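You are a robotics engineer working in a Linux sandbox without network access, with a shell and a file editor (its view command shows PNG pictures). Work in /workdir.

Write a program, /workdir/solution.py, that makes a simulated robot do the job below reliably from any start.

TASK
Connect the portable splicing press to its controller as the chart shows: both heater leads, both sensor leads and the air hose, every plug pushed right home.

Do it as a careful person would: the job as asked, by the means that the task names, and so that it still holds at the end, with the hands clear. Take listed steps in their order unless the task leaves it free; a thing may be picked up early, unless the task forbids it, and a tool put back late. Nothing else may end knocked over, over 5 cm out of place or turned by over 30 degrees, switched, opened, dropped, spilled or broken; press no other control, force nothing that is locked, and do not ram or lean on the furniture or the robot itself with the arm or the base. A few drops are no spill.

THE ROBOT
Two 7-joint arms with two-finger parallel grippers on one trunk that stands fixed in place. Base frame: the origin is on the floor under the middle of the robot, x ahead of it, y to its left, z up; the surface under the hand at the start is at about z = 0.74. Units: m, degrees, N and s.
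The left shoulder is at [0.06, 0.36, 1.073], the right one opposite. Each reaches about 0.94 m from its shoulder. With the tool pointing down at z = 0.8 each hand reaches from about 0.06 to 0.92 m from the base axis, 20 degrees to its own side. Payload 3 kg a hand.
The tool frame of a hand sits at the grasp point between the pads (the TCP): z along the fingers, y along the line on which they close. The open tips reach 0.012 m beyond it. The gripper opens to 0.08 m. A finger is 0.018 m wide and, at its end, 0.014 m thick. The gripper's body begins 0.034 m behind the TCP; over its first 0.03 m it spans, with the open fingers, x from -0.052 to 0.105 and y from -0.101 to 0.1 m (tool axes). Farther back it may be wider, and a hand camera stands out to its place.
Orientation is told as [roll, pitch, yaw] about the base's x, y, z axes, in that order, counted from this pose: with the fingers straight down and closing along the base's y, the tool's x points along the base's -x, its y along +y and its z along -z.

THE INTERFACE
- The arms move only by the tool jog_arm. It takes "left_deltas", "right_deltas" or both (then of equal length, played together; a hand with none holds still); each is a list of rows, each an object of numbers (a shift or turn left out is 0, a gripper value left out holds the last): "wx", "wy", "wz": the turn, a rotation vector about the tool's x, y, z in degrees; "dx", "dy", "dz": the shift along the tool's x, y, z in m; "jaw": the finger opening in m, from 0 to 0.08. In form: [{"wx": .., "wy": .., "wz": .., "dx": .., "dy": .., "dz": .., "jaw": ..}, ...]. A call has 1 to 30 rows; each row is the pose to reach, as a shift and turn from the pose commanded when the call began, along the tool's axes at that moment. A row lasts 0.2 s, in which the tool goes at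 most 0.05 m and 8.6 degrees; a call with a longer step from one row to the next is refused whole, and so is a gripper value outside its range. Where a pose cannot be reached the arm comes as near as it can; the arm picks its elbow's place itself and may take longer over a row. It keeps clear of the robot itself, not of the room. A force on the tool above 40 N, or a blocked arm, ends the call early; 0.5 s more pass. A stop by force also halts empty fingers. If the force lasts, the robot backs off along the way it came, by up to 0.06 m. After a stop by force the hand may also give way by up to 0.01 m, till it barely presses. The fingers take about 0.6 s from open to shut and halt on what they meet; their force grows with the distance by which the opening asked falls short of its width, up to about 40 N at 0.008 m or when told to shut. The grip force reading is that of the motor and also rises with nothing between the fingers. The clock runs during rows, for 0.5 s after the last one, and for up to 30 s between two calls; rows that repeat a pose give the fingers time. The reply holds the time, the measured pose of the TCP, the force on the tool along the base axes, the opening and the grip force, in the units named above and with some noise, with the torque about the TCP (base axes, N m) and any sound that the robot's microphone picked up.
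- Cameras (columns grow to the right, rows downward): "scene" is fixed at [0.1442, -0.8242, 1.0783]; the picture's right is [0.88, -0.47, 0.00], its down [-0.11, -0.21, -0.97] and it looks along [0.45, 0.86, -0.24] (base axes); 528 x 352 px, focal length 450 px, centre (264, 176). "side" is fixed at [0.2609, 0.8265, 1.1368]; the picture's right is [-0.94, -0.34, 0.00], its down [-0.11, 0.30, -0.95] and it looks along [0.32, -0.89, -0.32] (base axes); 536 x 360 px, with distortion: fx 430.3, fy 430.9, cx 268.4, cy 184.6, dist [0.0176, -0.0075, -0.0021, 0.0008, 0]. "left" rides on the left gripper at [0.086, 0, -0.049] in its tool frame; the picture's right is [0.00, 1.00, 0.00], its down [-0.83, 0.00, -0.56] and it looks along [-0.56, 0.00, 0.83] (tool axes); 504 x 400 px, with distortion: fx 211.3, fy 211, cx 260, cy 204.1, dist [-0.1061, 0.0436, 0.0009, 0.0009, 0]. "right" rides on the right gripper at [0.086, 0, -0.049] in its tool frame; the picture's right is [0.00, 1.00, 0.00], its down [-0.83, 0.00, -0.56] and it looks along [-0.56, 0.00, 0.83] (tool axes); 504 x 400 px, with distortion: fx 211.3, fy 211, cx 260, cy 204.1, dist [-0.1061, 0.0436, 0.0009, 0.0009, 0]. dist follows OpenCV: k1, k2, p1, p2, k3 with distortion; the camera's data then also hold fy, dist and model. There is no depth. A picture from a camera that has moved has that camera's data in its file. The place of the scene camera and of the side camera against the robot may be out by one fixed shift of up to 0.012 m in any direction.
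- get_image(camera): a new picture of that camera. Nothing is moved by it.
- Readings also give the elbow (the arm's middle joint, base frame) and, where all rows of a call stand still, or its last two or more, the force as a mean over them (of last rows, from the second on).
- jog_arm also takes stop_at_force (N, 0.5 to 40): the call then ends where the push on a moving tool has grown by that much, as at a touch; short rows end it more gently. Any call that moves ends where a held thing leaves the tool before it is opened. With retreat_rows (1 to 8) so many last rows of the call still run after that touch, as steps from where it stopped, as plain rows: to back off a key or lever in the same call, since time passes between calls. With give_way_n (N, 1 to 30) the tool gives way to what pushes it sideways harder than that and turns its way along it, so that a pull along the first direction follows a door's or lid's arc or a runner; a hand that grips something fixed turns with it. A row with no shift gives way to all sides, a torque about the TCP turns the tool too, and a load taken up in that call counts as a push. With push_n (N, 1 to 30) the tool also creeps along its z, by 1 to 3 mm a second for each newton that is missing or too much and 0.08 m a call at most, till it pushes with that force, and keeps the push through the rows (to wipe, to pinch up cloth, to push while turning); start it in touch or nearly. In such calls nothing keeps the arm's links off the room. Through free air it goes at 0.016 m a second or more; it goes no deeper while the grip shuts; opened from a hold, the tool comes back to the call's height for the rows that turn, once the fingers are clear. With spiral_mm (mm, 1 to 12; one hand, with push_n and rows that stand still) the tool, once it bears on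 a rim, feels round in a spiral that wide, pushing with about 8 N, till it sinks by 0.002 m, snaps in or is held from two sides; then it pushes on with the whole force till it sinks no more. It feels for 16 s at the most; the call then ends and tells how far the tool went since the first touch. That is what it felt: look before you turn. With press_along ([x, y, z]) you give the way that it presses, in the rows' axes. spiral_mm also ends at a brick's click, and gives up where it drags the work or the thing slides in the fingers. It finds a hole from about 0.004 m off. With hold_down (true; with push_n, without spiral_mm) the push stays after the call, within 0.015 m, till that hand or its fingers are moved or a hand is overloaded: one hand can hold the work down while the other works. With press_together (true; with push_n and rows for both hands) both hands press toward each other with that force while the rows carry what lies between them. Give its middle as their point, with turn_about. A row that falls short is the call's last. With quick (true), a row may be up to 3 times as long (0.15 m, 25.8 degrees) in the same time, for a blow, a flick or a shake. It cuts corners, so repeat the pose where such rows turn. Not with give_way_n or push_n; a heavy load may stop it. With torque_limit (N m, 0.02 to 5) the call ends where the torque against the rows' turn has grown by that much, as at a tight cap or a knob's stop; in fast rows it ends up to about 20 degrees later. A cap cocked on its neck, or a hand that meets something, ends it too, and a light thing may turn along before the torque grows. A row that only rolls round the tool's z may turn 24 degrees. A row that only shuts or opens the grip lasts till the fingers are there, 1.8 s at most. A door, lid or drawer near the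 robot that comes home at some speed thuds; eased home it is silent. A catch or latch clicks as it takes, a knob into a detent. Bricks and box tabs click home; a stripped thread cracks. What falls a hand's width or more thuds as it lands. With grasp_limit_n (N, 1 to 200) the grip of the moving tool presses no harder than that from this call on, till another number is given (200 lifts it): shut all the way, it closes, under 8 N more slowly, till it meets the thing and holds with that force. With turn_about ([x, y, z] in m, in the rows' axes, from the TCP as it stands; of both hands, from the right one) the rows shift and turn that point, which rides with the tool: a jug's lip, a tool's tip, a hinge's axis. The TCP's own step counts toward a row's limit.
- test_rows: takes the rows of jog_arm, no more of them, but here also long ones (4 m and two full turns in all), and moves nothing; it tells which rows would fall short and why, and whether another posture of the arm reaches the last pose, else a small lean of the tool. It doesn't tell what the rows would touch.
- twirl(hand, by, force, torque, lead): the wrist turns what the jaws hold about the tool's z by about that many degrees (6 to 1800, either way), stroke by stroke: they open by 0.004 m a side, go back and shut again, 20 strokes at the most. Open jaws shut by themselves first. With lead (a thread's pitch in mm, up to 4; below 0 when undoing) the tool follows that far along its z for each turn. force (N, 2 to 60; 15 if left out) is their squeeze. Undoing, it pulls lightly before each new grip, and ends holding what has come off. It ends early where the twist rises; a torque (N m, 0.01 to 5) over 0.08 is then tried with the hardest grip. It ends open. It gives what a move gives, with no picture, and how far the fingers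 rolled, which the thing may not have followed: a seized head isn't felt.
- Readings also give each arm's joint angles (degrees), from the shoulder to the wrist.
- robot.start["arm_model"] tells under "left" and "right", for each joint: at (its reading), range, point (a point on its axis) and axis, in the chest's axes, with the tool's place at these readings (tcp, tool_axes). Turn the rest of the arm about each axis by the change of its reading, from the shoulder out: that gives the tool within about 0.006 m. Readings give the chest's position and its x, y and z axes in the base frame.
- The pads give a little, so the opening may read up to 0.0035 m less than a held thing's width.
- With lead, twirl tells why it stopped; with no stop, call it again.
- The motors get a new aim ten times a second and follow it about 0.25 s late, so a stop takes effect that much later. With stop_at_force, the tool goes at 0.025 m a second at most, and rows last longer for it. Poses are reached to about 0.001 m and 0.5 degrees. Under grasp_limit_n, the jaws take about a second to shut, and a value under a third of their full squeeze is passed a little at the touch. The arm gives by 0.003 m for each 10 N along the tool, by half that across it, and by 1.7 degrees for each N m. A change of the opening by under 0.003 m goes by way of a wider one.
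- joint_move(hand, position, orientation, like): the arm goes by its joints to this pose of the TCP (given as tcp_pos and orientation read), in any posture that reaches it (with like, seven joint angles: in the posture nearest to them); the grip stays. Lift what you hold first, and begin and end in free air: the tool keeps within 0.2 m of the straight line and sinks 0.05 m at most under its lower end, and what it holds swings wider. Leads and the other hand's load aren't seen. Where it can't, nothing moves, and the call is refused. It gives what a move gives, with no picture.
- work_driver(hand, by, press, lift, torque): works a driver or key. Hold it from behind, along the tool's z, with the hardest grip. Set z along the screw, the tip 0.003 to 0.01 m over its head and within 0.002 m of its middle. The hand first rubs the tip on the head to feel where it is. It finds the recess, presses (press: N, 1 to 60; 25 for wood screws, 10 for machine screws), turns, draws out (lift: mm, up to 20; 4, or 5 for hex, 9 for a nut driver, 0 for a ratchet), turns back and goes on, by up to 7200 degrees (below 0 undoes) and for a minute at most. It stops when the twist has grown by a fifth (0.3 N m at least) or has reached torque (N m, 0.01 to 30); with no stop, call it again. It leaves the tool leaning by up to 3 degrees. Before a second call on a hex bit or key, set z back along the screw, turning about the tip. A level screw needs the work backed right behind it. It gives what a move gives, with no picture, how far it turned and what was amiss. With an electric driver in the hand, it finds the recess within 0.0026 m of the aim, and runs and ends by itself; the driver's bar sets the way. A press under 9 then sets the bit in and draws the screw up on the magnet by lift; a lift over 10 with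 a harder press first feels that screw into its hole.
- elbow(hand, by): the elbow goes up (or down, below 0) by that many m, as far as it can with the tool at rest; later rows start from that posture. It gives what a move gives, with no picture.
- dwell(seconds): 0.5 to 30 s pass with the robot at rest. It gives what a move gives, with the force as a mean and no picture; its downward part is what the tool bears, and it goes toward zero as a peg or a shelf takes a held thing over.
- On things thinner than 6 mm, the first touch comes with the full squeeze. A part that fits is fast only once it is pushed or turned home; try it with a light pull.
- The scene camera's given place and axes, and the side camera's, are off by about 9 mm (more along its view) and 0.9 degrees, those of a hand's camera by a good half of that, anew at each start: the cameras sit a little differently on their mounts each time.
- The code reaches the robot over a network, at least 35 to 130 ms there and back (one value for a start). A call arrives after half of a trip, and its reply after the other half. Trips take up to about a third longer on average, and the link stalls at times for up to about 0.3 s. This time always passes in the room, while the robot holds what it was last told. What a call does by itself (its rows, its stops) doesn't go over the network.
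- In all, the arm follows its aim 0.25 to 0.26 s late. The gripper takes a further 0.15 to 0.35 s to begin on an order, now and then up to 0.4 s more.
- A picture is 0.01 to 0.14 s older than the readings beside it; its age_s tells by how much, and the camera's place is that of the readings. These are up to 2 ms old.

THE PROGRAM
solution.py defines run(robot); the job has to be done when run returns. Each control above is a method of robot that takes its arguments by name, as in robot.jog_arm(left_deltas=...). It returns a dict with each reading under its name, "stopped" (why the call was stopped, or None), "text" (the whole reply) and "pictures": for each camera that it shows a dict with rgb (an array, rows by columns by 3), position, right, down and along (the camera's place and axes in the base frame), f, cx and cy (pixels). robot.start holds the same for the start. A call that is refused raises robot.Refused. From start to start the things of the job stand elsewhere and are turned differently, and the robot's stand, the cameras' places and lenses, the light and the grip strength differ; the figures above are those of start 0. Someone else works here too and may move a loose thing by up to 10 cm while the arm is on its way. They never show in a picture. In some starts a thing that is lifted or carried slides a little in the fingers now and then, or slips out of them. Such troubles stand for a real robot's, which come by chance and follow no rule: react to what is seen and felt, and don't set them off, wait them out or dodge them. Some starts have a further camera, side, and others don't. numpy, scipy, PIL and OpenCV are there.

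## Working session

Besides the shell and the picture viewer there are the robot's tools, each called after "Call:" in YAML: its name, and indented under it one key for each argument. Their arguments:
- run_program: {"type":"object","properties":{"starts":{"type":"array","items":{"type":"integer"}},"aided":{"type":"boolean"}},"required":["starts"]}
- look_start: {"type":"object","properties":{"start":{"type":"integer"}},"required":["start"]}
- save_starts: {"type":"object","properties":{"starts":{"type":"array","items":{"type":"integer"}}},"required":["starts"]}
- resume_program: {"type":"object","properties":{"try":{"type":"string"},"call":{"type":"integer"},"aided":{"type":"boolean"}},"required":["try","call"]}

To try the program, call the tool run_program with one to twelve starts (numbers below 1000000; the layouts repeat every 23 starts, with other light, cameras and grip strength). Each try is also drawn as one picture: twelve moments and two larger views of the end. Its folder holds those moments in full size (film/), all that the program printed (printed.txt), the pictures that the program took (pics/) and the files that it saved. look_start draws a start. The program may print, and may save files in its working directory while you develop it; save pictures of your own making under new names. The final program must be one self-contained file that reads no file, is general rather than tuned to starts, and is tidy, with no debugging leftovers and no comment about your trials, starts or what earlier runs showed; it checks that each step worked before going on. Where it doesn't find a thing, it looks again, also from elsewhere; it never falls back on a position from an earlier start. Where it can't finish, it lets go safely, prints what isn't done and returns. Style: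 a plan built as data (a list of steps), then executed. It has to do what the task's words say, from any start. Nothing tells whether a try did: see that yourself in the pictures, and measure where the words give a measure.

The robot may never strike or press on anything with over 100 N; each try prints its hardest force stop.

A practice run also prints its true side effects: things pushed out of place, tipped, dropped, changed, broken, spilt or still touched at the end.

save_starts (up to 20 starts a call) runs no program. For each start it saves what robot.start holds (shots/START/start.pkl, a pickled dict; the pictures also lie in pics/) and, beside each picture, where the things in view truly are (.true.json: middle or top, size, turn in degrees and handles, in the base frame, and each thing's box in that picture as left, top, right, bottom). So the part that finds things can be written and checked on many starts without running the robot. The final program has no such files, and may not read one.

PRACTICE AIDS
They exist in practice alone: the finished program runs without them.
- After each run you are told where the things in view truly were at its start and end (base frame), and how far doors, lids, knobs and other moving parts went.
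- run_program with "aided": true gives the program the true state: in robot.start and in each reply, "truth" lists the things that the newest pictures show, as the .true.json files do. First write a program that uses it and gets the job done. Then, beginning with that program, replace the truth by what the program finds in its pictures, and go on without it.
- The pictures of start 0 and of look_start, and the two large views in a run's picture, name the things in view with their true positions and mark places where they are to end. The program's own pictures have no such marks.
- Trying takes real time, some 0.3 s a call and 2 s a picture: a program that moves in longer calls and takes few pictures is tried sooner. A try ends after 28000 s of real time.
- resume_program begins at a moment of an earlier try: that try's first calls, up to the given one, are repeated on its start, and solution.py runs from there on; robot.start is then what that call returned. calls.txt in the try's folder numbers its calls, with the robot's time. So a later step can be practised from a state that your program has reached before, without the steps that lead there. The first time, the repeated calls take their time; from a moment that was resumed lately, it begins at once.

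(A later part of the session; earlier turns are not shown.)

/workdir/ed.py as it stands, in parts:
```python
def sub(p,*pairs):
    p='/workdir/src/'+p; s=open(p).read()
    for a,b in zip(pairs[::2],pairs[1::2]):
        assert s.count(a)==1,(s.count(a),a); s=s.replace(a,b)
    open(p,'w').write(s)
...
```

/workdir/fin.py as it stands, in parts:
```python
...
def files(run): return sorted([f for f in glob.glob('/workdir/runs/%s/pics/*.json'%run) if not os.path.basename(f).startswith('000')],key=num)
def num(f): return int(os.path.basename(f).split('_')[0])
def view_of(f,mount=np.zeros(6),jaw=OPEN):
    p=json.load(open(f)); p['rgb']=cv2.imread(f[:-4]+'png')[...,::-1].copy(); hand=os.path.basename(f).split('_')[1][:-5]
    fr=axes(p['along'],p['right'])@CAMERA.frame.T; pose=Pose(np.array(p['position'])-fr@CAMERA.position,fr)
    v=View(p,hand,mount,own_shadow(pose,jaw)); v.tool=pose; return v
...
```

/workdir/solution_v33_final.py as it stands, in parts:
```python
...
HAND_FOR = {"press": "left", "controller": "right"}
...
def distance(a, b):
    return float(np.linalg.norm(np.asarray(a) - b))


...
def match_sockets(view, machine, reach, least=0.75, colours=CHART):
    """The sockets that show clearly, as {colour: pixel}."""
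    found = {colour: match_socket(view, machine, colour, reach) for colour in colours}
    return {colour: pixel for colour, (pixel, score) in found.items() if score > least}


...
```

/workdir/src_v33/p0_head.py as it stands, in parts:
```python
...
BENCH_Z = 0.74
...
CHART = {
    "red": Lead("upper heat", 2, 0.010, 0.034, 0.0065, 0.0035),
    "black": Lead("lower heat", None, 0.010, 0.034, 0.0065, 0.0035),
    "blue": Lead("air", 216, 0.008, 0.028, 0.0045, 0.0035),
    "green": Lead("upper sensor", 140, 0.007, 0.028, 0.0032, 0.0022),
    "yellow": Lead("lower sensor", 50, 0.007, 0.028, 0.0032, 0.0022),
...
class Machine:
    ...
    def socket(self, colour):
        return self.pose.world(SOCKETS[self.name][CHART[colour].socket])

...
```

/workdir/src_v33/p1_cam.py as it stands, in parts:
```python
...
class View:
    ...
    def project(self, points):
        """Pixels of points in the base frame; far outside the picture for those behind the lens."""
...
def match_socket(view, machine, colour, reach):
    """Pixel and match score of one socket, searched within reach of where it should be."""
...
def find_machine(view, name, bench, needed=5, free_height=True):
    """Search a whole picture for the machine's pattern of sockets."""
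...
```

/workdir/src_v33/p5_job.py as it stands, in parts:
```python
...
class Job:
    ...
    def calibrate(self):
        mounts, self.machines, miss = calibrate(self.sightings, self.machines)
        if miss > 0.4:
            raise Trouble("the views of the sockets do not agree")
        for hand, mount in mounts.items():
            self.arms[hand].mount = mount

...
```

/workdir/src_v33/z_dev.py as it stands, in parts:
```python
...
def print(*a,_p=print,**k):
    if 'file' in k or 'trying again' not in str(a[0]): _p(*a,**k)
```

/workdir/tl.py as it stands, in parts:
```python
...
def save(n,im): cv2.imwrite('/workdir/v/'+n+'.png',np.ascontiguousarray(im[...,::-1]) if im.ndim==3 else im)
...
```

```bash
cd /workdir && ls runs/035_start239/pics && cat runs/035_start239/printed.txt && cat runs/035_start239/calls.txt | cut -c1-200 && grep -n "def survey" -A45 src/p5_job.py && grep -n "def locate" -A45 src/p5_job.py
```

```text
000_left.json
000_left.png
000_right.json
000_right.png
000_scene.json
000_scene.png
000_side.json
000_side.png
002_right.json
002_right.png
005_right.json
005_right.png
007_right.json
007_right.png
008_right.json
008_right.png
011_right.json
011_right.png
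013_right.json
013_right.png
015_right.json
015_right.png
018_right.json
018_right.png
019_right.json
019_right.png
021_right.json
021_right.png
survey: the controller's sockets do not show clearly
Not done: the yellow plug is not in the press's lower sensor socket.
Not done: the green plug is not in the press's upper sensor socket.
Not done: the black plug is not in the press's lower heat socket.
Not done: the blue plug is not in the press's air socket.
Not done: the red plug is not in the press's upper heat socket.
Not done: the red plug is not in the controller's upper heat socket.
Not done: the black plug is not in the controller's lower heat socket.
Not done: the blue plug is not in the controller's air socket.
Not done: the green plug is not in the controller's upper sensor socket.
Not done: the yellow plug is not in the controller's lower sensor socket.
1 2.4 s jog_arm
2 2.4 s get_image
3 5.7 s jog_arm
4 5.8 s get_image
5 8.2 s jog_arm
6 8.2 s get_image
7 8.3 s get_image
8 11.3 s jog_arm
9 11.4 s get_image
10 13.8 s jog_arm
11 13.8 s get_image
12 16.2 s jog_arm
13 16.3 s get_image
14 19.6 s jog_arm
15 19.6 s get_image
16 19.7 s get_image
17 23.3 s jog_arm
18 23.4 s get_image
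104:    def survey(self, name):
105-        """Sight the machine's sockets from several sides."""
106-        arm = self.arm_for(name)
107-        for _ in range(3):
108-            self.locate(name)
109-            machine, sightings = self.machines[name], []
110-            for azimuth, elevation, reach, roll in SURVEY_VIEWS[name]:
111-                arm.follow(viewpoint(machine.middle, machine.yaw + azimuth, elevation, reach, roll), rest=2)
112-                view = arm.look()
113-                pixels = match_sockets(view, machine, 0.016)
114-                if len(pixels) < 3:
115-                    break
116-                sightings.append((view, name, pixels))
117-            else:
118-                self.sightings += sightings
119-                return
120-        raise Trouble(f"the {name}'s sockets do not show clearly")
121-
122-    def calibrate(self):
123-        mounts, self.machines, miss = calibrate(self.sightings, self.machines)
124-        if miss > 0.4:
125-            raise Trouble("the views of the sockets do not agree")
126-        for hand, mount in mounts.items():
127-            self.arms[hand].mount = mount
128-
129-    def map(self, view, middle, size, pitch):
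130-        space = self.space()
131-        obstacles = space.boxes + [plug.box(0.004) for plug in space.seated]
132-        return BenchMap(view, middle, size, pitch, space.bench, obstacles)
133-
134-    def look_down(self, name, eye):
135-        """A wide map of the bench, seen by the hand that works at this machine."""
136-        arm = self.arm_for(name)
137-        self.rise_to(arm, camera_at(eye))
138-        view = arm.look()
139-        self.keep_track(view, name)
140-        return self.map(view, view.eye + [0.19, 0, 0], (0.56, 0.72), 0.001)
141-
142-    def keep_track(self, view, name):
143-        """Correct the machine's place if its empty sockets show that it has moved."""
144-        machine, empty = self.machines[name], [colour for colour in CHART if (name, colour) not in self.seated]
145-        pixels = match_sockets(view, machine, 0.012, 0.75, empty) or match_sockets(view, machine, 0.025, 0.85, empty)
146-        shift = max((distance(view.project(machine.socket(colour)), pixels[colour]) for colour in pixels), default=0)
147-        if not pixels and len(empty) > 2:
148-            self.machines[name] = find_machine(view, name, machine.origin[2], max(len(empty) - 1, 3), False) or machine
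149-        elif shift > (1.5 if len(pixels) > 1 else 3.0):
92:    def locate(self, name):
93-        """Find the machine in the hand camera's picture, looking from elsewhere if need be."""
94-        arm = self.arm_for(name)
95-        for spot in [None] + SEARCH_SPOTS:
96-            if spot:
97-                arm.follow(arm.pose.raised_to(1.0), Pose(np.multiply(spot, [1, arm.outward, 1]), LEVEL), rest=1)
98-            found = find_machine(arm.look(), name, BENCH_Z, 5 if spot is None else 4)
99-            if found:
100-                self.machines[name] = found
101-                return
102-        raise Trouble(f"the {name} was not found")
103-
104-    def survey(self, name):
105-        """Sight the machine's sockets from several sides."""
106-        arm = self.arm_for(name)
107-        for _ in range(3):
108-            self.locate(name)
109-            machine, sightings = self.machines[name], []
110-            for azimuth, elevation, reach, roll in SURVEY_VIEWS[name]:
111-                arm.follow(viewpoint(machine.middle, machine.yaw + azimuth, elevation, reach, roll), rest=2)
112-                view = arm.look()
113-                pixels = match_sockets(view, machine, 0.016)
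114-                if len(pixels) < 3:
115-                    break
116-                sightings.append((view, name, pixels))
117-            else:
118-                self.sightings += sightings
119-                return
120-        raise Trouble(f"the {name}'s sockets do not show clearly")
121-
122-    def calibrate(self):
123-        mounts, self.machines, miss = calibrate(self.sightings, self.machines)
124-        if miss > 0.4:
125-            raise Trouble("the views of the sockets do not agree")
126-        for hand, mount in mounts.items():
127-            self.arms[hand].mount = mount
128-
129-    def map(self, view, middle, size, pitch):
130-        space = self.space()
131-        obstacles = space.boxes + [plug.box(0.004) for plug in space.seated]
132-        return BenchMap(view, middle, size, pitch, space.bench, obstacles)
133-
134-    def look_down(self, name, eye):
135-        """A wide map of the bench, seen by the hand that works at this machine."""
136-        arm = self.arm_for(name)
137-        self.rise_to(arm, camera_at(eye))
```

```bash
cd /workdir && cat fin.py && grep -n "def match_sockets" -A50 src/*.py && grep -n "def find_machine" -A60 src/*.py && grep -n "SURVEY_VIEWS\|SEARCH_SPOTS" -A3 src/*.py | head -40; python - <<'E'
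from PIL import Image
ns=['002','005','007','008','011','013','015','018','019','021']
ims=[Image.open(f'runs/035_start239/pics/{n}_right.png').convert('RGB') for n in ns]
W,H=ims[0].size
o=Image.new('RGB',(W*4,H*3))
for i,m in enumerate(ims): o.paste(m,((i%4)*W,(i//4)*H))
o.save('v/a.png')
E
```

```text
"""helpers to revive a final-build run offline"""
from dev import *
import glob,os,json,pickle
def files(run): return sorted([f for f in glob.glob('/workdir/runs/%s/pics/*.json'%run) if not os.path.basename(f).startswith('000')],key=num)
def num(f): return int(os.path.basename(f).split('_')[0])
def view_of(f,mount=np.zeros(6),jaw=OPEN):
    p=json.load(open(f)); p['rgb']=cv2.imread(f[:-4]+'png')[...,::-1].copy(); hand=os.path.basename(f).split('_')[1][:-5]
    fr=axes(p['along'],p['right'])@CAMERA.frame.T; pose=Pose(np.array(p['position'])-fr@CAMERA.position,fr)
    v=View(p,hand,mount,own_shadow(pose,jaw)); v.tool=pose; return v
class R0: start={}
def job_of(run):
    c='/tmp/job_%s.pkl'%run; j=Job(R0())
    if not os.path.exists(c):
        F=files(run)
        for name,hand in HAND_FOR.items():
            G=[f for f in F if hand in f]
            k=next(k for k in range(5) if find_machine(view_of(G[k]),name,BENCH_Z,4)); m=j.machines[name]=find_machine(view_of(G[k]),name,BENCH_Z,4)
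            j.sightings+=[(view_of(f),name,match_sockets(view_of(f),m,0.016)) for f in G[k+1:k+5]]
        j.calibrate(); pickle.dump(({k:(m.origin,m.yaw) for k,m in j.machines.items()},{h:a.mount for h,a in j.arms.items()}),open(c,'wb'))
    M,T=pickle.load(open(c,'rb')); j.machines={k:Machine(k,*v) for k,v in M.items()}
    for h in T: j.arms[h].mount=T[h]
    return j
def at(j,run,n):
    f=next(f for f in files(run) if num(f)>=n); return view_of(f,j.arms[os.path.basename(f).split('_')[1][:-5]].mount)
def seat(j,controller): j.seated={('press',c) for c in CHART}|{('controller',c) for c in controller}
src/p1_cam.py:98:def match_sockets(view, machine, reach, least=0.75, colours=CHART):
src/p1_cam.py-99-    """The sockets that show clearly, as {colour: pixel}."""
src/p1_cam.py-100-    found = {colour: match_socket(view, machine, colour, reach) for colour in colours}
src/p1_cam.py-101-    return {colour: pixel for colour, (pixel, score) in found.items() if score > least}
src/p1_cam.py-102-
src/p1_cam.py-103-
src/p1_cam.py-104-def socket_candidates(view, name, bench):
src/p1_cam.py-105-    """Pixels of everything that looks like a socket of this machine, with match scores."""
src/p1_cam.py-106-    pitch, grey, found = 0.0013, view.rgb.astype(np.float32).mean(axis=2), []
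src/p1_cam.py-107-    if name == "press":
src/p1_cam.py-108-        planes = [(np.array([x, view.eye[1], bench + 0.09]), np.cross(UP, heading(yaw)), UP, 700, 260)
src/p1_cam.py-109-                  for x in np.arange(0.56, 0.9, 0.07) for yaw in (-14, 0, 14) if x > view.eye[0] + 0.06]
src/p1_cam.py-110-    else:
src/p1_cam.py-111-        planes = [(np.array([0.75, view.eye[1], bench + 0.061]), heading(90), heading(0), 700, 400)]
src/p1_cam.py-112-    templates = [socket_template(name, colour, pitch, np.diag([0.0012, 0.0018]) ** 2)
src/p1_cam.py-113-                 for colour in ("red", "blue", "green")]
src/p1_cam.py-114-    for middle, across, down, columns, rows in planes:
src/p1_cam.py-115-        pixels = view.project(plane_grid(middle, across, down, columns, rows, pitch))
src/p1_cam.py-116-        flat = view.sample(grey, pixels)
src/p1_cam.py-117-        flat += np.random.default_rng(0).normal(0, 2, flat.shape).astype(np.float32)
src/p1_cam.py-118-        scores = np.max([cv2.matchTemplate(flat, template, cv2.TM_CCOEFF_NORMED) for template in templates], axis=0)
src/p1_cam.py-119-        half = (rows - len(scores)) // 2
src/p1_cam.py-120-        for j, i in np.argwhere((scores > 0.5) & (scores == cv2.dilate(scores, np.ones((9, 9))))):
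src/p1_cam.py-121-            found.append((float(scores[j, i]), pixels[j + half, i + half]))
src/p1_cam.py-122-    kept = []
src/p1_cam.py-123-    for score, pixel in sorted(found, key=lambda f: -f[0]):
src/p1_cam.py-124-        if len(kept) < 30 and all(distance(pixel, other) > 4 for _, other in kept):
src/p1_cam.py-125-            kept.append((score, pixel))
src/p1_cam.py-126-    return np.array([k[0] for k in kept]), np.array([k[1] for k in kept])
src/p1_cam.py-127-
src/p1_cam.py-128-
src/p1_cam.py-129-def place_machine(view, guess, pixels, free_height):
src/p1_cam.py-130-    """The machine's place that best explains these socket pixels, and the worst miss in pixels."""
src/p1_cam.py-131-    def moved(x):
src/p1_cam.py-132-        return Machine(guess.name, guess.origin + np.r_[x[:2], x[3] * free_height] / 1000, guess.yaw + x[2])
src/p1_cam.py-133-
src/p1_cam.py-134-    def misses(x):
src/p1_cam.py-135-        return np.concatenate([view.project(moved(x).socket(c)) - p for c, p in pixels.items()] + [x * 0.003])
src/p1_cam.py-136-
src/p1_cam.py-137-    fit = least_squares(misses, np.zeros(4), diff_step=None)
src/p1_cam.py-138-    return moved(fit.x), float(abs(fit.fun[:-4]).max())
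src/p1_cam.py-139-
src/p1_cam.py-140-
src/p1_cam.py-141-def find_machine(view, name, bench, needed=5, free_height=True):
src/p1_cam.py-142-    """Search a whole picture for the machine's pattern of sockets."""
src/p1_cam.py-143-    scores, pixels = socket_candidates(view, name, bench)
src/p1_cam.py-144-    if len(scores) < needed:
src/p1_cam.py-145-        return None
src/p1_cam.py-146-    layout = np.array(list(SOCKETS[name].values()), float)
src/p1_cam.py-147-    spots = [view.at_height(pixels, bench + z) for z in layout[:, 2]]
src/p1_cam.py-148-    guesses = []
src/p1_cam.py:141:def find_machine(view, name, bench, needed=5, free_height=True):
src/p1_cam.py-142-    """Search a whole picture for the machine's pattern of sockets."""
src/p1_cam.py-143-    scores, pixels = socket_candidates(view, name, bench)
src/p1_cam.py-144-    if len(scores) < needed:
src/p1_cam.py-145-        return None
src/p1_cam.py-146-    layout = np.array(list(SOCKETS[name].values()), float)
src/p1_cam.py-147-    spots = [view.at_height(pixels, bench + z) for z in layout[:, 2]]
src/p1_cam.py-148-    guesses = []
src/p1_cam.py-149-    for i, j in ((0, 4), (0, 3), (1, 4), (1, 3), (0, 2), (2, 4), (0, 1), (1, 2), (2, 3), (3, 4)):
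src/p1_cam.py-150-        span = spots[i][:, None] - spots[j][None]
src/p1_cam.py-151-        length = layout[i, 1] - layout[j, 1]
src/p1_cam.py-152-        error = abs(np.linalg.norm(span[..., :2], axis=2) - length)
src/p1_cam.py-153-        for a, b in np.argwhere((error < 0.008 + 0.07 * length) & (span[..., 1] > 0.7 * length)):
src/p1_cam.py-154-            yaw = bearing(span[a, b]) - 90
src/p1_cam.py-155-            origin = (spots[i][a] + spots[j][b]) / 2 - turn(UP * yaw) @ (layout[i] + layout[j]) / 2
src/p1_cam.py-156-            guess = Machine(name, origin, yaw)
src/p1_cam.py-157-            apart = np.linalg.norm(view.project(guess.pose.world(layout))[:, None] - pixels, axis=2)
src/p1_cam.py-158-            guesses.append(((scores * np.exp(-(apart / 5) ** 2)).max(axis=1).sum(), guess))
src/p1_cam.py-159-    best, best_score = None, 0.0
src/p1_cam.py-160-    for _, machine in sorted(guesses, key=lambda g: -g[0])[:8]:
src/p1_cam.py-161-        for reach in (0.012, 0.004):
src/p1_cam.py-162-            seen = match_sockets(view, machine, reach)
src/p1_cam.py-163-            if len(seen) < 2:
src/p1_cam.py-164-                break
src/p1_cam.py-165-            machine, miss = place_machine(view, machine, seen, free_height)
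src/p1_cam.py-166-        if len(seen) >= needed and miss < 1.5 and abs(machine.origin[2] - bench) < 0.04:
src/p1_cam.py-167-            score = sum(match_socket(view, machine, colour, 0.003)[1] for colour in seen)
src/p1_cam.py-168-            if score > best_score:
src/p1_cam.py-169-                best, best_score = machine, score
src/p1_cam.py-170-    return best
src/p1_cam.py-171-
src/p1_cam.py-172-
src/p1_cam.py-173-def calibrate(sightings, machines):
src/p1_cam.py-174-    """Fit both camera mounts, the bench height and the machines' places to all socket sightings."""
src/p1_cam.py-175-    hands, names = ("left", "right"), list(machines)
src/p1_cam.py-176-
src/p1_cam.py-177-    def unpack(x):
src/p1_cam.py-178-        mounts = {hand: x[6 * k:6 * k + 6] * [1e-3, 1e-3, 1e-3, 0.1, 0.1, 0.1] for k, hand in enumerate(hands)}
src/p1_cam.py-179-        placed = {}
src/p1_cam.py-180-        for k, name in enumerate(names):
src/p1_cam.py-181-            dx, dy, yaw = x[13 + 3 * k:16 + 3 * k]
src/p1_cam.py-182-            origin = np.r_[machines[name].origin[:2] + [dx / 1000, dy / 1000], BENCH_Z + x[12] / 1000]
src/p1_cam.py-183-            placed[name] = Machine(name, origin, machines[name].yaw + yaw)
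src/p1_cam.py-184-        return mounts, placed
src/p1_cam.py-185-
src/p1_cam.py-186-    def misses(x):
src/p1_cam.py-187-        mounts, placed = unpack(x)
src/p1_cam.py-188-        rows = [x[:13] * 0.015, x[13:] * 1e-4]
src/p1_cam.py-189-        for view, name, pixels in sightings:
src/p1_cam.py-190-            seen = view.remounted(mounts[view.hand]).project([placed[name].socket(c) for c in pixels])
src/p1_cam.py-191-            rows.append((seen - list(pixels.values())).ravel())
src/p1_cam.py-192-        return np.concatenate(rows)
src/p1_cam.py-193-
src/p1_cam.py-194-    fit = least_squares(misses, np.zeros(13 + 3 * len(names)), loss="soft_l1", f_scale=0.4)
src/p1_cam.py-195-    return *unpack(fit.x), float(np.median(abs(fit.fun[len(fit.x):])))
src/p1_cam.py-196-
src/p5_job.py:5:SEARCH_SPOTS = [(0.5, 0.18, 1.02), (0.62, 0.18, 1.02), (0.42, 0.15, 1.0), (0.72, 0.12, 1.02),
src/p5_job.py-6-                (0.55, 0.3, 1.02), (0.55, 0.02, 1.02)]
src/p5_job.py:7:SURVEY_VIEWS = {"press": [(0, 45, 0.36, 0), (-30, 40, 0.22, -35), (0, 25, 0.19, 0), (30, 40, 0.22, 35)],
src/p5_job.py-8-                "controller": [(0, 45, 0.36, 0), (-45, 65, 0.22, 0), (0, 35, 0.18, 0), (45, 65, 0.22, 0)]}
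src/p5_job.py-9-OVERVIEWS = [(-0.28, 0.08, 0.29), (-0.22, 0.24, 0.27), (-0.26, -0.08, 0.27), (-0.37, -0.03, 0.27),
src/p5_job.py-10-             (-0.35, 0.17, 0.24), (-0.08, 0.22, 0.29)]
--
src/p5_job.py:95:        for spot in [None] + SEARCH_SPOTS:
src/p5_job.py-96-            if spot:
src/p5_job.py-97-                arm.follow(arm.pose.raised_to(1.0), Pose(np.multiply(spot, [1, arm.outward, 1]), LEVEL), rest=1)
src/p5_job.py-98-            found = find_machine(arm.look(), name, BENCH_Z, 5 if spot is None else 4)
--
src/p5_job.py:110:            for azimuth, elevation, reach, roll in SURVEY_VIEWS[name]:
src/p5_job.py-111-                arm.follow(viewpoint(machine.middle, machine.yaw + azimuth, elevation, reach, roll), rest=2)
src/p5_job.py-112-                view = arm.look()
src/p5_job.py-113-                pixels = match_sockets(view, machine, 0.016)
```

View /workdir/v/a.png

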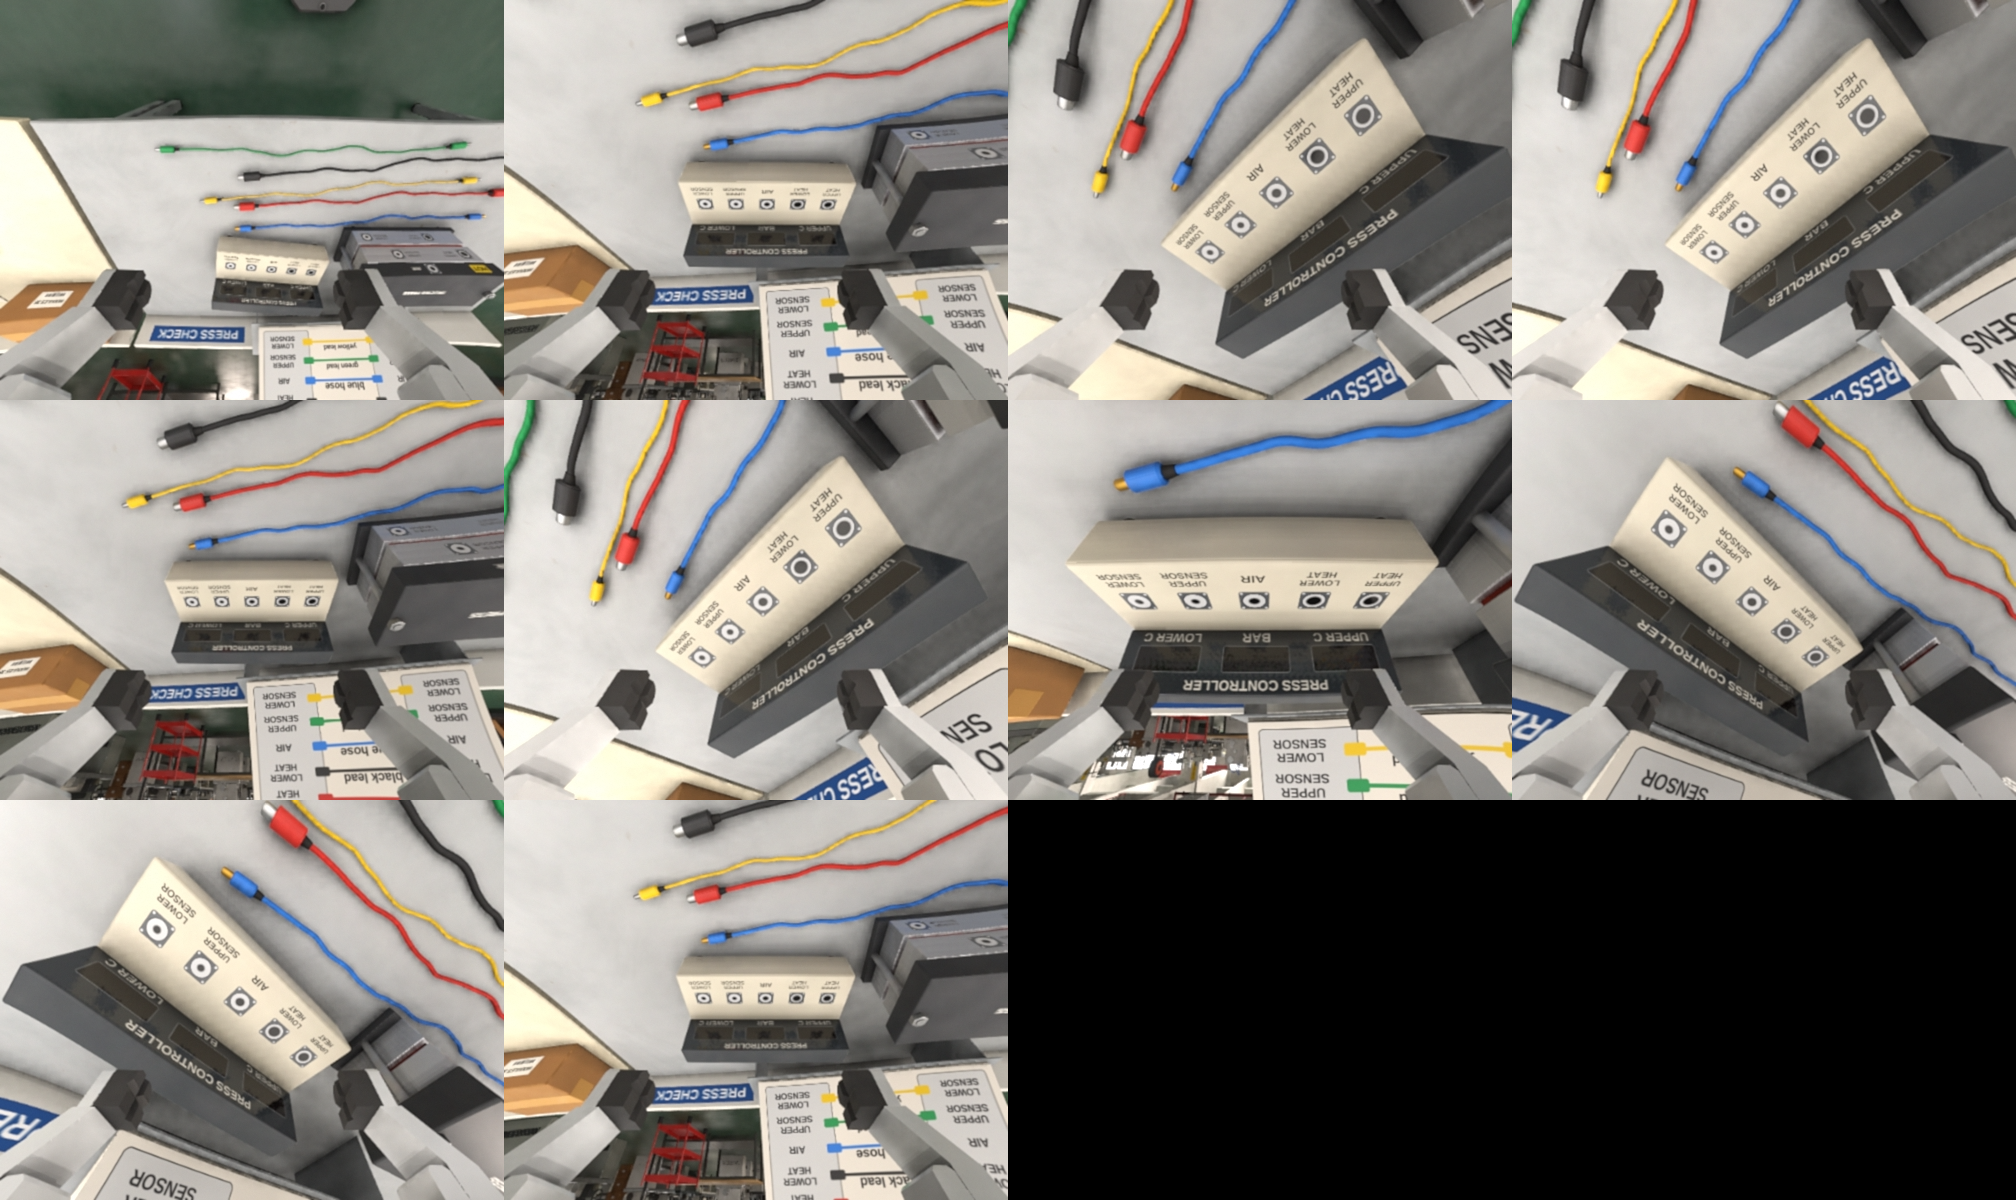

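```bash
cd /workdir && sed -n 60,102p src/p1_cam.py && cat > t239.py <<'E'
from fin import *
F=files('035_start239')
V={num(f):view_of(f) for f in F}
for k,ns in ((2,(5,7)),(8,(11,13,15,18)),(19,(21,))):
    m=find_machine(V[k],'controller',BENCH_Z,5)
    print(k,m.origin,m.yaw)
    for n in ns:
        for reach in (0.016,0.024,0.03):
            r={c:match_socket(V[n],m,c,reach) for c in CHART}
            print('  ',n,reach,[(c,round(s,2),np.round(p-V[n].project(m.socket(c)),1).tolist()) for c,(p,s) in r.items()])
E
python t239.py
```

```text
    covariance in the panel's plane."""
    half, fine = int(0.014 / pitch), 3
    line = np.arange(-(half + 6) * fine, (half + 6) * fine + 1) * pitch / fine
    x, y = np.meshgrid(line, line)
    r = np.hypot(x, y)
    face = np.where(r < CHART[colour].pin_radius + 0.0002, 0.1, np.where(r < 0.0097, 1.0, 0.42))
    face[np.hypot(abs(x) - 0.0103, abs(y) - 0.0103) < 0.0012] = 0.9
    face[np.maximum(abs(x), abs(y)) > 0.013] = 1.05 if name == "controller" else 0.3 if colour == "blue" else 0.8
    u, v = np.meshgrid(*[2 * np.pi * np.fft.fftfreq(len(line), pitch / fine)] * 2)
    spread = blur + np.eye(2) * pitch ** 2 / 12
    damping = np.exp(-(spread[0, 0] * u * u + 2 * spread[0, 1] * u * v + spread[1, 1] * v * v) / 2)
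    soft = np.fft.ifft2(np.fft.fft2(face) * damping)
    return soft.real[6 * fine:-6 * fine:fine, 6 * fine:-6 * fine:fine].astype(np.float32)


def match_socket(view, machine, colour, reach):
    """Pixel and match score of one socket, searched within reach of where it should be."""
    pitch, middle = 0.0007, machine.socket(colour)
    if not view.shows(view.project(middle), 8):
        return None, 0.0
    across, down = machine.face_axes()
    scale = (view.project(middle + 0.001 * np.array([across, down])) - view.project(middle)) / 0.001
    template = socket_template(machine.name, colour, pitch, 0.8 ** 2 * np.linalg.inv(scale @ scale.T + np.eye(2)))
    size = len(template) + 2 * int(reach / pitch)
    grid = plane_grid(middle, across, down, size, size, pitch)
    patch = view.sample(view.rgb, view.project(grid), cv2.INTER_CUBIC).astype(np.float32).mean(axis=2)
    scores = cv2.matchTemplate(patch, template, cv2.TM_CCOEFF_NORMED)
    j, i = np.unravel_index(scores.argmax(), scores.shape)
    if min(i, j) == 0 or max(i, j) == len(scores) - 1:
        return None, 0.0

    def summit(before, top, after):
        return 0.5 * (before - after) / min(before - 2 * top + after, -1e-9) - (len(scores) - 1) / 2

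    shift = (i + summit(*scores[j, i - 1:i + 2])) * across + (j + summit(*scores[j - 1:j + 2, i])) * down
    return view.project(middle + pitch * shift), float(scores[j, i])


def match_sockets(view, machine, reach, least=0.75, colours=CHART):
    """The sockets that show clearly, as {colour: pixel}."""
    found = {colour: match_socket(view, machine, colour, reach) for colour in colours}
    return {colour: pixel for colour, (pixel, score) in found.items() if score > least}

2 [ 0.8385 -0.2416  0.7403] -7.659368092705467
   5 0.016 [('red', 0.96, [2.8, -0.6]), ('black', 0.96, [2.8, -0.7]), ('blue', 0.96, [2.6, -0.8]), ('green', 0.97, [2.2, -0.9]), ('yellow', 0.96, [1.7, -1.0])]
   5 0.024 [('red', 0.96, [2.8, -0.6]), ('black', 0.96, [2.8, -0.7]), ('blue', 0.96, [2.6, -0.8]), ('green', 0.97, [2.2, -0.9]), ('yellow', 0.96, [1.7, -1.0])]
   5 0.03 [('red', 0.96, [2.8, -0.6]), ('black', 0.96, [2.8, -0.7]), ('blue', 0.96, [2.6, -0.8]), ('green', 0.97, [2.2, -0.9]), ('yellow', 0.96, [1.7, -1.0])]Traceback (most recent call last):
  File "/workdir/t239.py", line 10, in <module>
    print('  ',n,reach,[(c,round(s,2),np.round(p-V[n].project(m.socket(c)),1).tolist()) for c,(p,s) in r.items()])
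                                               ~^~~~~~~~~~~~~~~~~~~~~~~~~~
TypeError: unsupported operand type(s) for -: 'NoneType' and 'float'
```

```bash
cd /workdir && cat > t239.py <<'E'
from fin import *
F=files('035_start239')
V={num(f):view_of(f) for f in F}
for k,ns in ((2,(5,7)),(8,(11,13,15,18)),(19,(21,))):
    m=find_machine(V[k],'controller',BENCH_Z,5)
    print(k,m.origin,m.yaw)
    for n in ns:
        for reach in (0.016,0.024):
            r={c:match_socket(V[n],m,c,reach) for c in CHART}
            print('  ',n,reach,[(c,round(s,2),None if p is None else np.round(p-V[n].project(m.socket(c)),1).tolist()) for c,(p,s) in r.items()])
for n in V:
    m=find_machine(V[n],'controller',BENCH_Z,4); print(n, m and (m.origin,m.yaw))
E
python t239.py; grep -n "^SOCKETS" -A8 src/*.py
```

```text
2 [ 0.8385 -0.2416  0.7403] -7.659368092705467
   5 0.016 [('red', 0.96, [2.8, -0.6]), ('black', 0.96, [2.8, -0.7]), ('blue', 0.96, [2.6, -0.8]), ('green', 0.97, [2.2, -0.9]), ('yellow', 0.96, [1.7, -1.0])]
   5 0.024 [('red', 0.96, [2.8, -0.6]), ('black', 0.96, [2.8, -0.7]), ('blue', 0.96, [2.6, -0.8]), ('green', 0.97, [2.2, -0.9]), ('yellow', 0.96, [1.7, -1.0])]
   7 0.016 [('red', 0.21, [7.1, -15.9]), ('black', 0.0, None), ('blue', 0.0, None), ('green', 0.92, [6.8, -8.4]), ('yellow', 0.92, [4.2, -6.6])]
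   7 0.024 [('red', 0.91, [16.9, -15.6]), ('black', 0.92, [13.2, -13.1]), ('blue', 0.91, [9.8, -10.6]), ('green', 0.92, [6.8, -8.4]), ('yellow', 0.92, [4.2, -6.6])]
8 [ 0.8372 -0.2237  0.7479] -8.247427066757346
   11 0.016 [('red', 0.0, None), ('black', 0.93, [-8.1, -2.6]), ('blue', 0.93, [-7.8, -2.6]), ('green', 0.95, [-7.3, -2.5]), ('yellow', 0.96, [-7.0, -2.3])]
   11 0.024 [('red', 0.92, [-8.4, -2.8]), ('black', 0.93, [-8.1, -2.6]), ('blue', 0.93, [-7.8, -2.6]), ('green', 0.95, [-7.3, -2.5]), ('yellow', 0.96, [-7.0, -2.3])]
   13 0.016 [('red', 0.95, [-0.1, -0.3]), ('black', 0.94, [-0.1, -0.4]), ('blue', 0.95, [-0.1, -0.4]), ('green', 0.95, [-0.1, -0.4]), ('yellow', 0.97, [-0.1, -0.5])]
   13 0.024 [('red', 0.95, [-0.1, -0.3]), ('black', 0.94, [-0.1, -0.4]), ('blue', 0.95, [-0.1, -0.4]), ('green', 0.95, [-0.1, -0.4]), ('yellow', 0.97, [-0.1, -0.5])]
   15 0.016 [('red', 0.0, None), ('black', 0.86, [-13.4, -5.4]), ('blue', 0.87, [-12.1, -5.3]), ('green', 0.88, [-10.4, -5.0]), ('yellow', 0.88, [-8.8, -4.8])]
   15 0.024 [('red', 0.86, [-14.5, -5.5]), ('black', 0.86, [-13.4, -5.4]), ('blue', 0.87, [-12.1, -5.3]), ('green', 0.88, [-10.4, -5.0]), ('yellow', 0.88, [-8.8, -4.8])]
   18 0.016 [('red', 0.0, None), ('black', 0.0, None), ('blue', 0.0, None), ('green', 0.0, None), ('yellow', 0.0, None)]
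   18 0.024 [('red', 0.95, [-17.8, -2.4]), ('black', 0.95, [-19.1, -2.3]), ('blue', 0.96, [-20.7, -2.1]), ('green', 0.96, [-22.1, -1.8]), ('yellow', 0.95, [-23.6, -1.6])]
19 [ 0.8485 -0.2424  0.747 ] -7.880965166437251
   21 0.016 [('red', 0.0, None), ('black', 0.0, None), ('blue', 0.0, None), ('green', 0.0, None), ('yellow', 0.0, None)]
   21 0.024 [('red', 0.96, [3.1, -7.9]), ('black', 0.95, [2.8, -8.0]), ('blue', 0.95, [2.3, -8.0]), ('green', 0.96, [1.7, -8.0]), ('yellow', 0.96, [1.0, -7.9])]
2 (array([ 0.8385, -0.2416,  0.7403]), np.float64(-7.659368092705467))
5 (array([ 0.8359, -0.237 ,  0.7416]), np.float64(-7.940159611910265))
7 (array([ 0.8372, -0.2238,  0.7479]), np.float64(-8.25396436870465))
8 (array([ 0.8372, -0.2237,  0.7479]), np.float64(-8.247427066757346))
11 (array([ 0.8348, -0.237 ,  0.7421]), np.float64(-7.996489859384514))
13 (array([ 0.8369, -0.2235,  0.7476]), np.float64(-8.292470295911475))
15 (array([ 0.8367, -0.2346,  0.7415]), np.float64(-8.05982219021851))
18 (array([ 0.8486, -0.2425,  0.747 ]), np.float64(-7.876051470388963))
19 (array([ 0.8485, -0.2424,  0.747 ]), np.float64(-7.880965166437251))
21 (array([ 0.8352, -0.2368,  0.742 ]), np.float64(-7.938226103545101))
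src/p0_head.py:47:SOCKETS = {
src/p0_head.py-48-    "press": {"upper heat": (0, 0.105, 0.100), "lower heat": (0, 0.055, 0.045), "air": (0, 0, 0.140),
src/p0_head.py-49-              "upper sensor": (0, -0.055, 0.100), "lower sensor": (0, -0.105, 0.045)},
src/p0_head.py-50-    "controller": {"upper heat": (0, 0.104, 0.0618), "lower heat": (0, 0.052, 0.0618), "air": (0, 0, 0.0618),
src/p0_head.py-51-                   "upper sensor": (0, -0.052, 0.0618), "lower sensor": (0, -0.104, 0.0618)},
src/p0_head.py-52-}
src/p0_head.py-53-INWARD = {"press": (1.0, 0, 0), "controller": (0, 0, -1.0)}
src/p0_head.py-54-BLOCKS = {
src/p0_head.py-55-    "press": [((0.0005, -0.150, 0), (0.121, 0.150, 0.157))],
```

```bash
cd /workdir && python - <<'E'
from ed import *
sub('p5_job.py','''                pixels = match_sockets(view, machine, 0.016)
                if len(pixels) < 3:
                    break
''','''                pixels = match_sockets(view, machine, 0.016)
                if len(pixels) < 3:
                    pixels = match_sockets(view, find_machine(view, name, BENCH_Z, 4) or machine, 0.024)
                if len(pixels) < 3:
                    break
''')
E
python mk.py final && diff solution.py solution_v33_final.py; cat > t239b.py <<'E'
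from fin import *
import sys,time
run=sys.argv[1]
F=files(run)
if run.endswith('239'):
    V={num(f):view_of(f) for f in F}
    m=find_machine(V[2],'controller',BENCH_Z,5); S=[]
    for n in (5,7,15,18):
        p=match_sockets(V[n],m,0.016); k=len(p)
        if k<3: p=match_sockets(V[n],find_machine(V[n],'controller',BENCH_Z,4) or m,0.024)
        print(n,k,len(p)); S.append((V[n],'controller',p))
    mo,pl,miss=calibrate(S,{'controller':m}); print(mo['right'],pl['controller'].origin,pl['controller'].yaw,miss)
else:
    for name,hand in HAND_FOR.items():
        G=[f for f in F if hand in f]
        k=next(k for k in range(5) if find_machine(view_of(G[k]),name,BENCH_Z,4)); m=find_machine(view_of(G[k]),name,BENCH_Z,4)
        out=[]
        for f in G[k+1:k+5]:
            v=view_of(f); a=match_sockets(v,m,0.016); g=find_machine(v,name,BENCH_Z,4); b=match_sockets(v,g or m,0.024)
            out.append((len(a),bool(g),len(b),round(max(distance(a[c],b[c]) for c in a if c in b),2)))
        print(run,name,out)
E
for r in 239 200 223 197 195 205 246 262; do timeout 60 python t239b.py 035_start$r & done; wait
```

```text
1335,1336d1334
<                     pixels = match_sockets(view, find_machine(view, name, BENCH_Z, 4) or machine, 0.024)
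<                 if len(pixels) < 3:
5 5 5
7 2 5
15 5 5
18 5 5
[ 0.0067  0.0045  0.0117 -0.7837  0.8203 -0.0367] [ 0.8519 -0.2271  0.7403] -7.87193012693464 0.02558943623954235
035_start246 press [(5, True, 5, 0.03), (5, True, 5, 0.05), (5, False, 5, 0.0), (5, False, 5, 0.0)]
035_start246 controller [(5, True, 5, 0.02), (5, True, 5, 0.02), (5, True, 5, 0.11), (5, True, 5, 0.02)]
035_start262 press [(5, True, 5, 0.02), (5, True, 5, 0.03), (5, True, 5, 0.02), (5, True, 5, 0.09)]
035_start262 controller [(5, True, 5, 0.02), (5, True, 5, 0.01), (3, True, 5, 0.08), (5, True, 5, 0.03)]
035_start195 press [(5, True, 5, 0.02), (5, True, 5, 0.09), (5, True, 5, 0.03), (5, True, 5, 0.09)]
035_start195 controller [(5, True, 5, 0.02), (5, True, 5, 0.01), (5, False, 5, 0.0), (5, True, 5, 0.01)]
035_start223 press [(5, True, 5, 0.02), (5, True, 5, 0.03), (5, True, 5, 0.02), (5, True, 5, 0.06)]
035_start223 controller [(5, True, 5, 0.02), (5, True, 5, 0.01), (5, True, 5, 0.04), (5, True, 5, 0.02)]
035_start205 press [(5, True, 5, 0.05), (5, True, 5, 0.05), (5, True, 5, 0.03), (5, True, 5, 0.09)]
035_start205 controller [(5, True, 5, 0.01), (5, True, 5, 0.02), (5, True, 5, 0.05), (5, True, 5, 0.01)]
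035_start200 press [(5, True, 5, 0.03), (5, True, 5, 0.04), (5, True, 5, 0.01), (5, True, 5, 0.05)]
035_start200 controller [(5, True, 5, 0.02), (5, True, 5, 0.02), (5, True, 5, 0.04), (5, True, 5, 0.02)]
035_start197 press [(5, True, 5, 0.02), (5, True, 5, 0.05), (5, True, 5, 0.02), (5, True, 5, 0.08)]
035_start197 controller [(5, True, 5, 0.02), (5, True, 5, 0.01), (5, True, 5, 0.06), (5, True, 5, 0.02)]
```

```bash
cd /workdir && cp solution.py solution_v34_final.py && cp -r src src_v34 && python -c "import solution; print('ok')"
```

```text
ok
```

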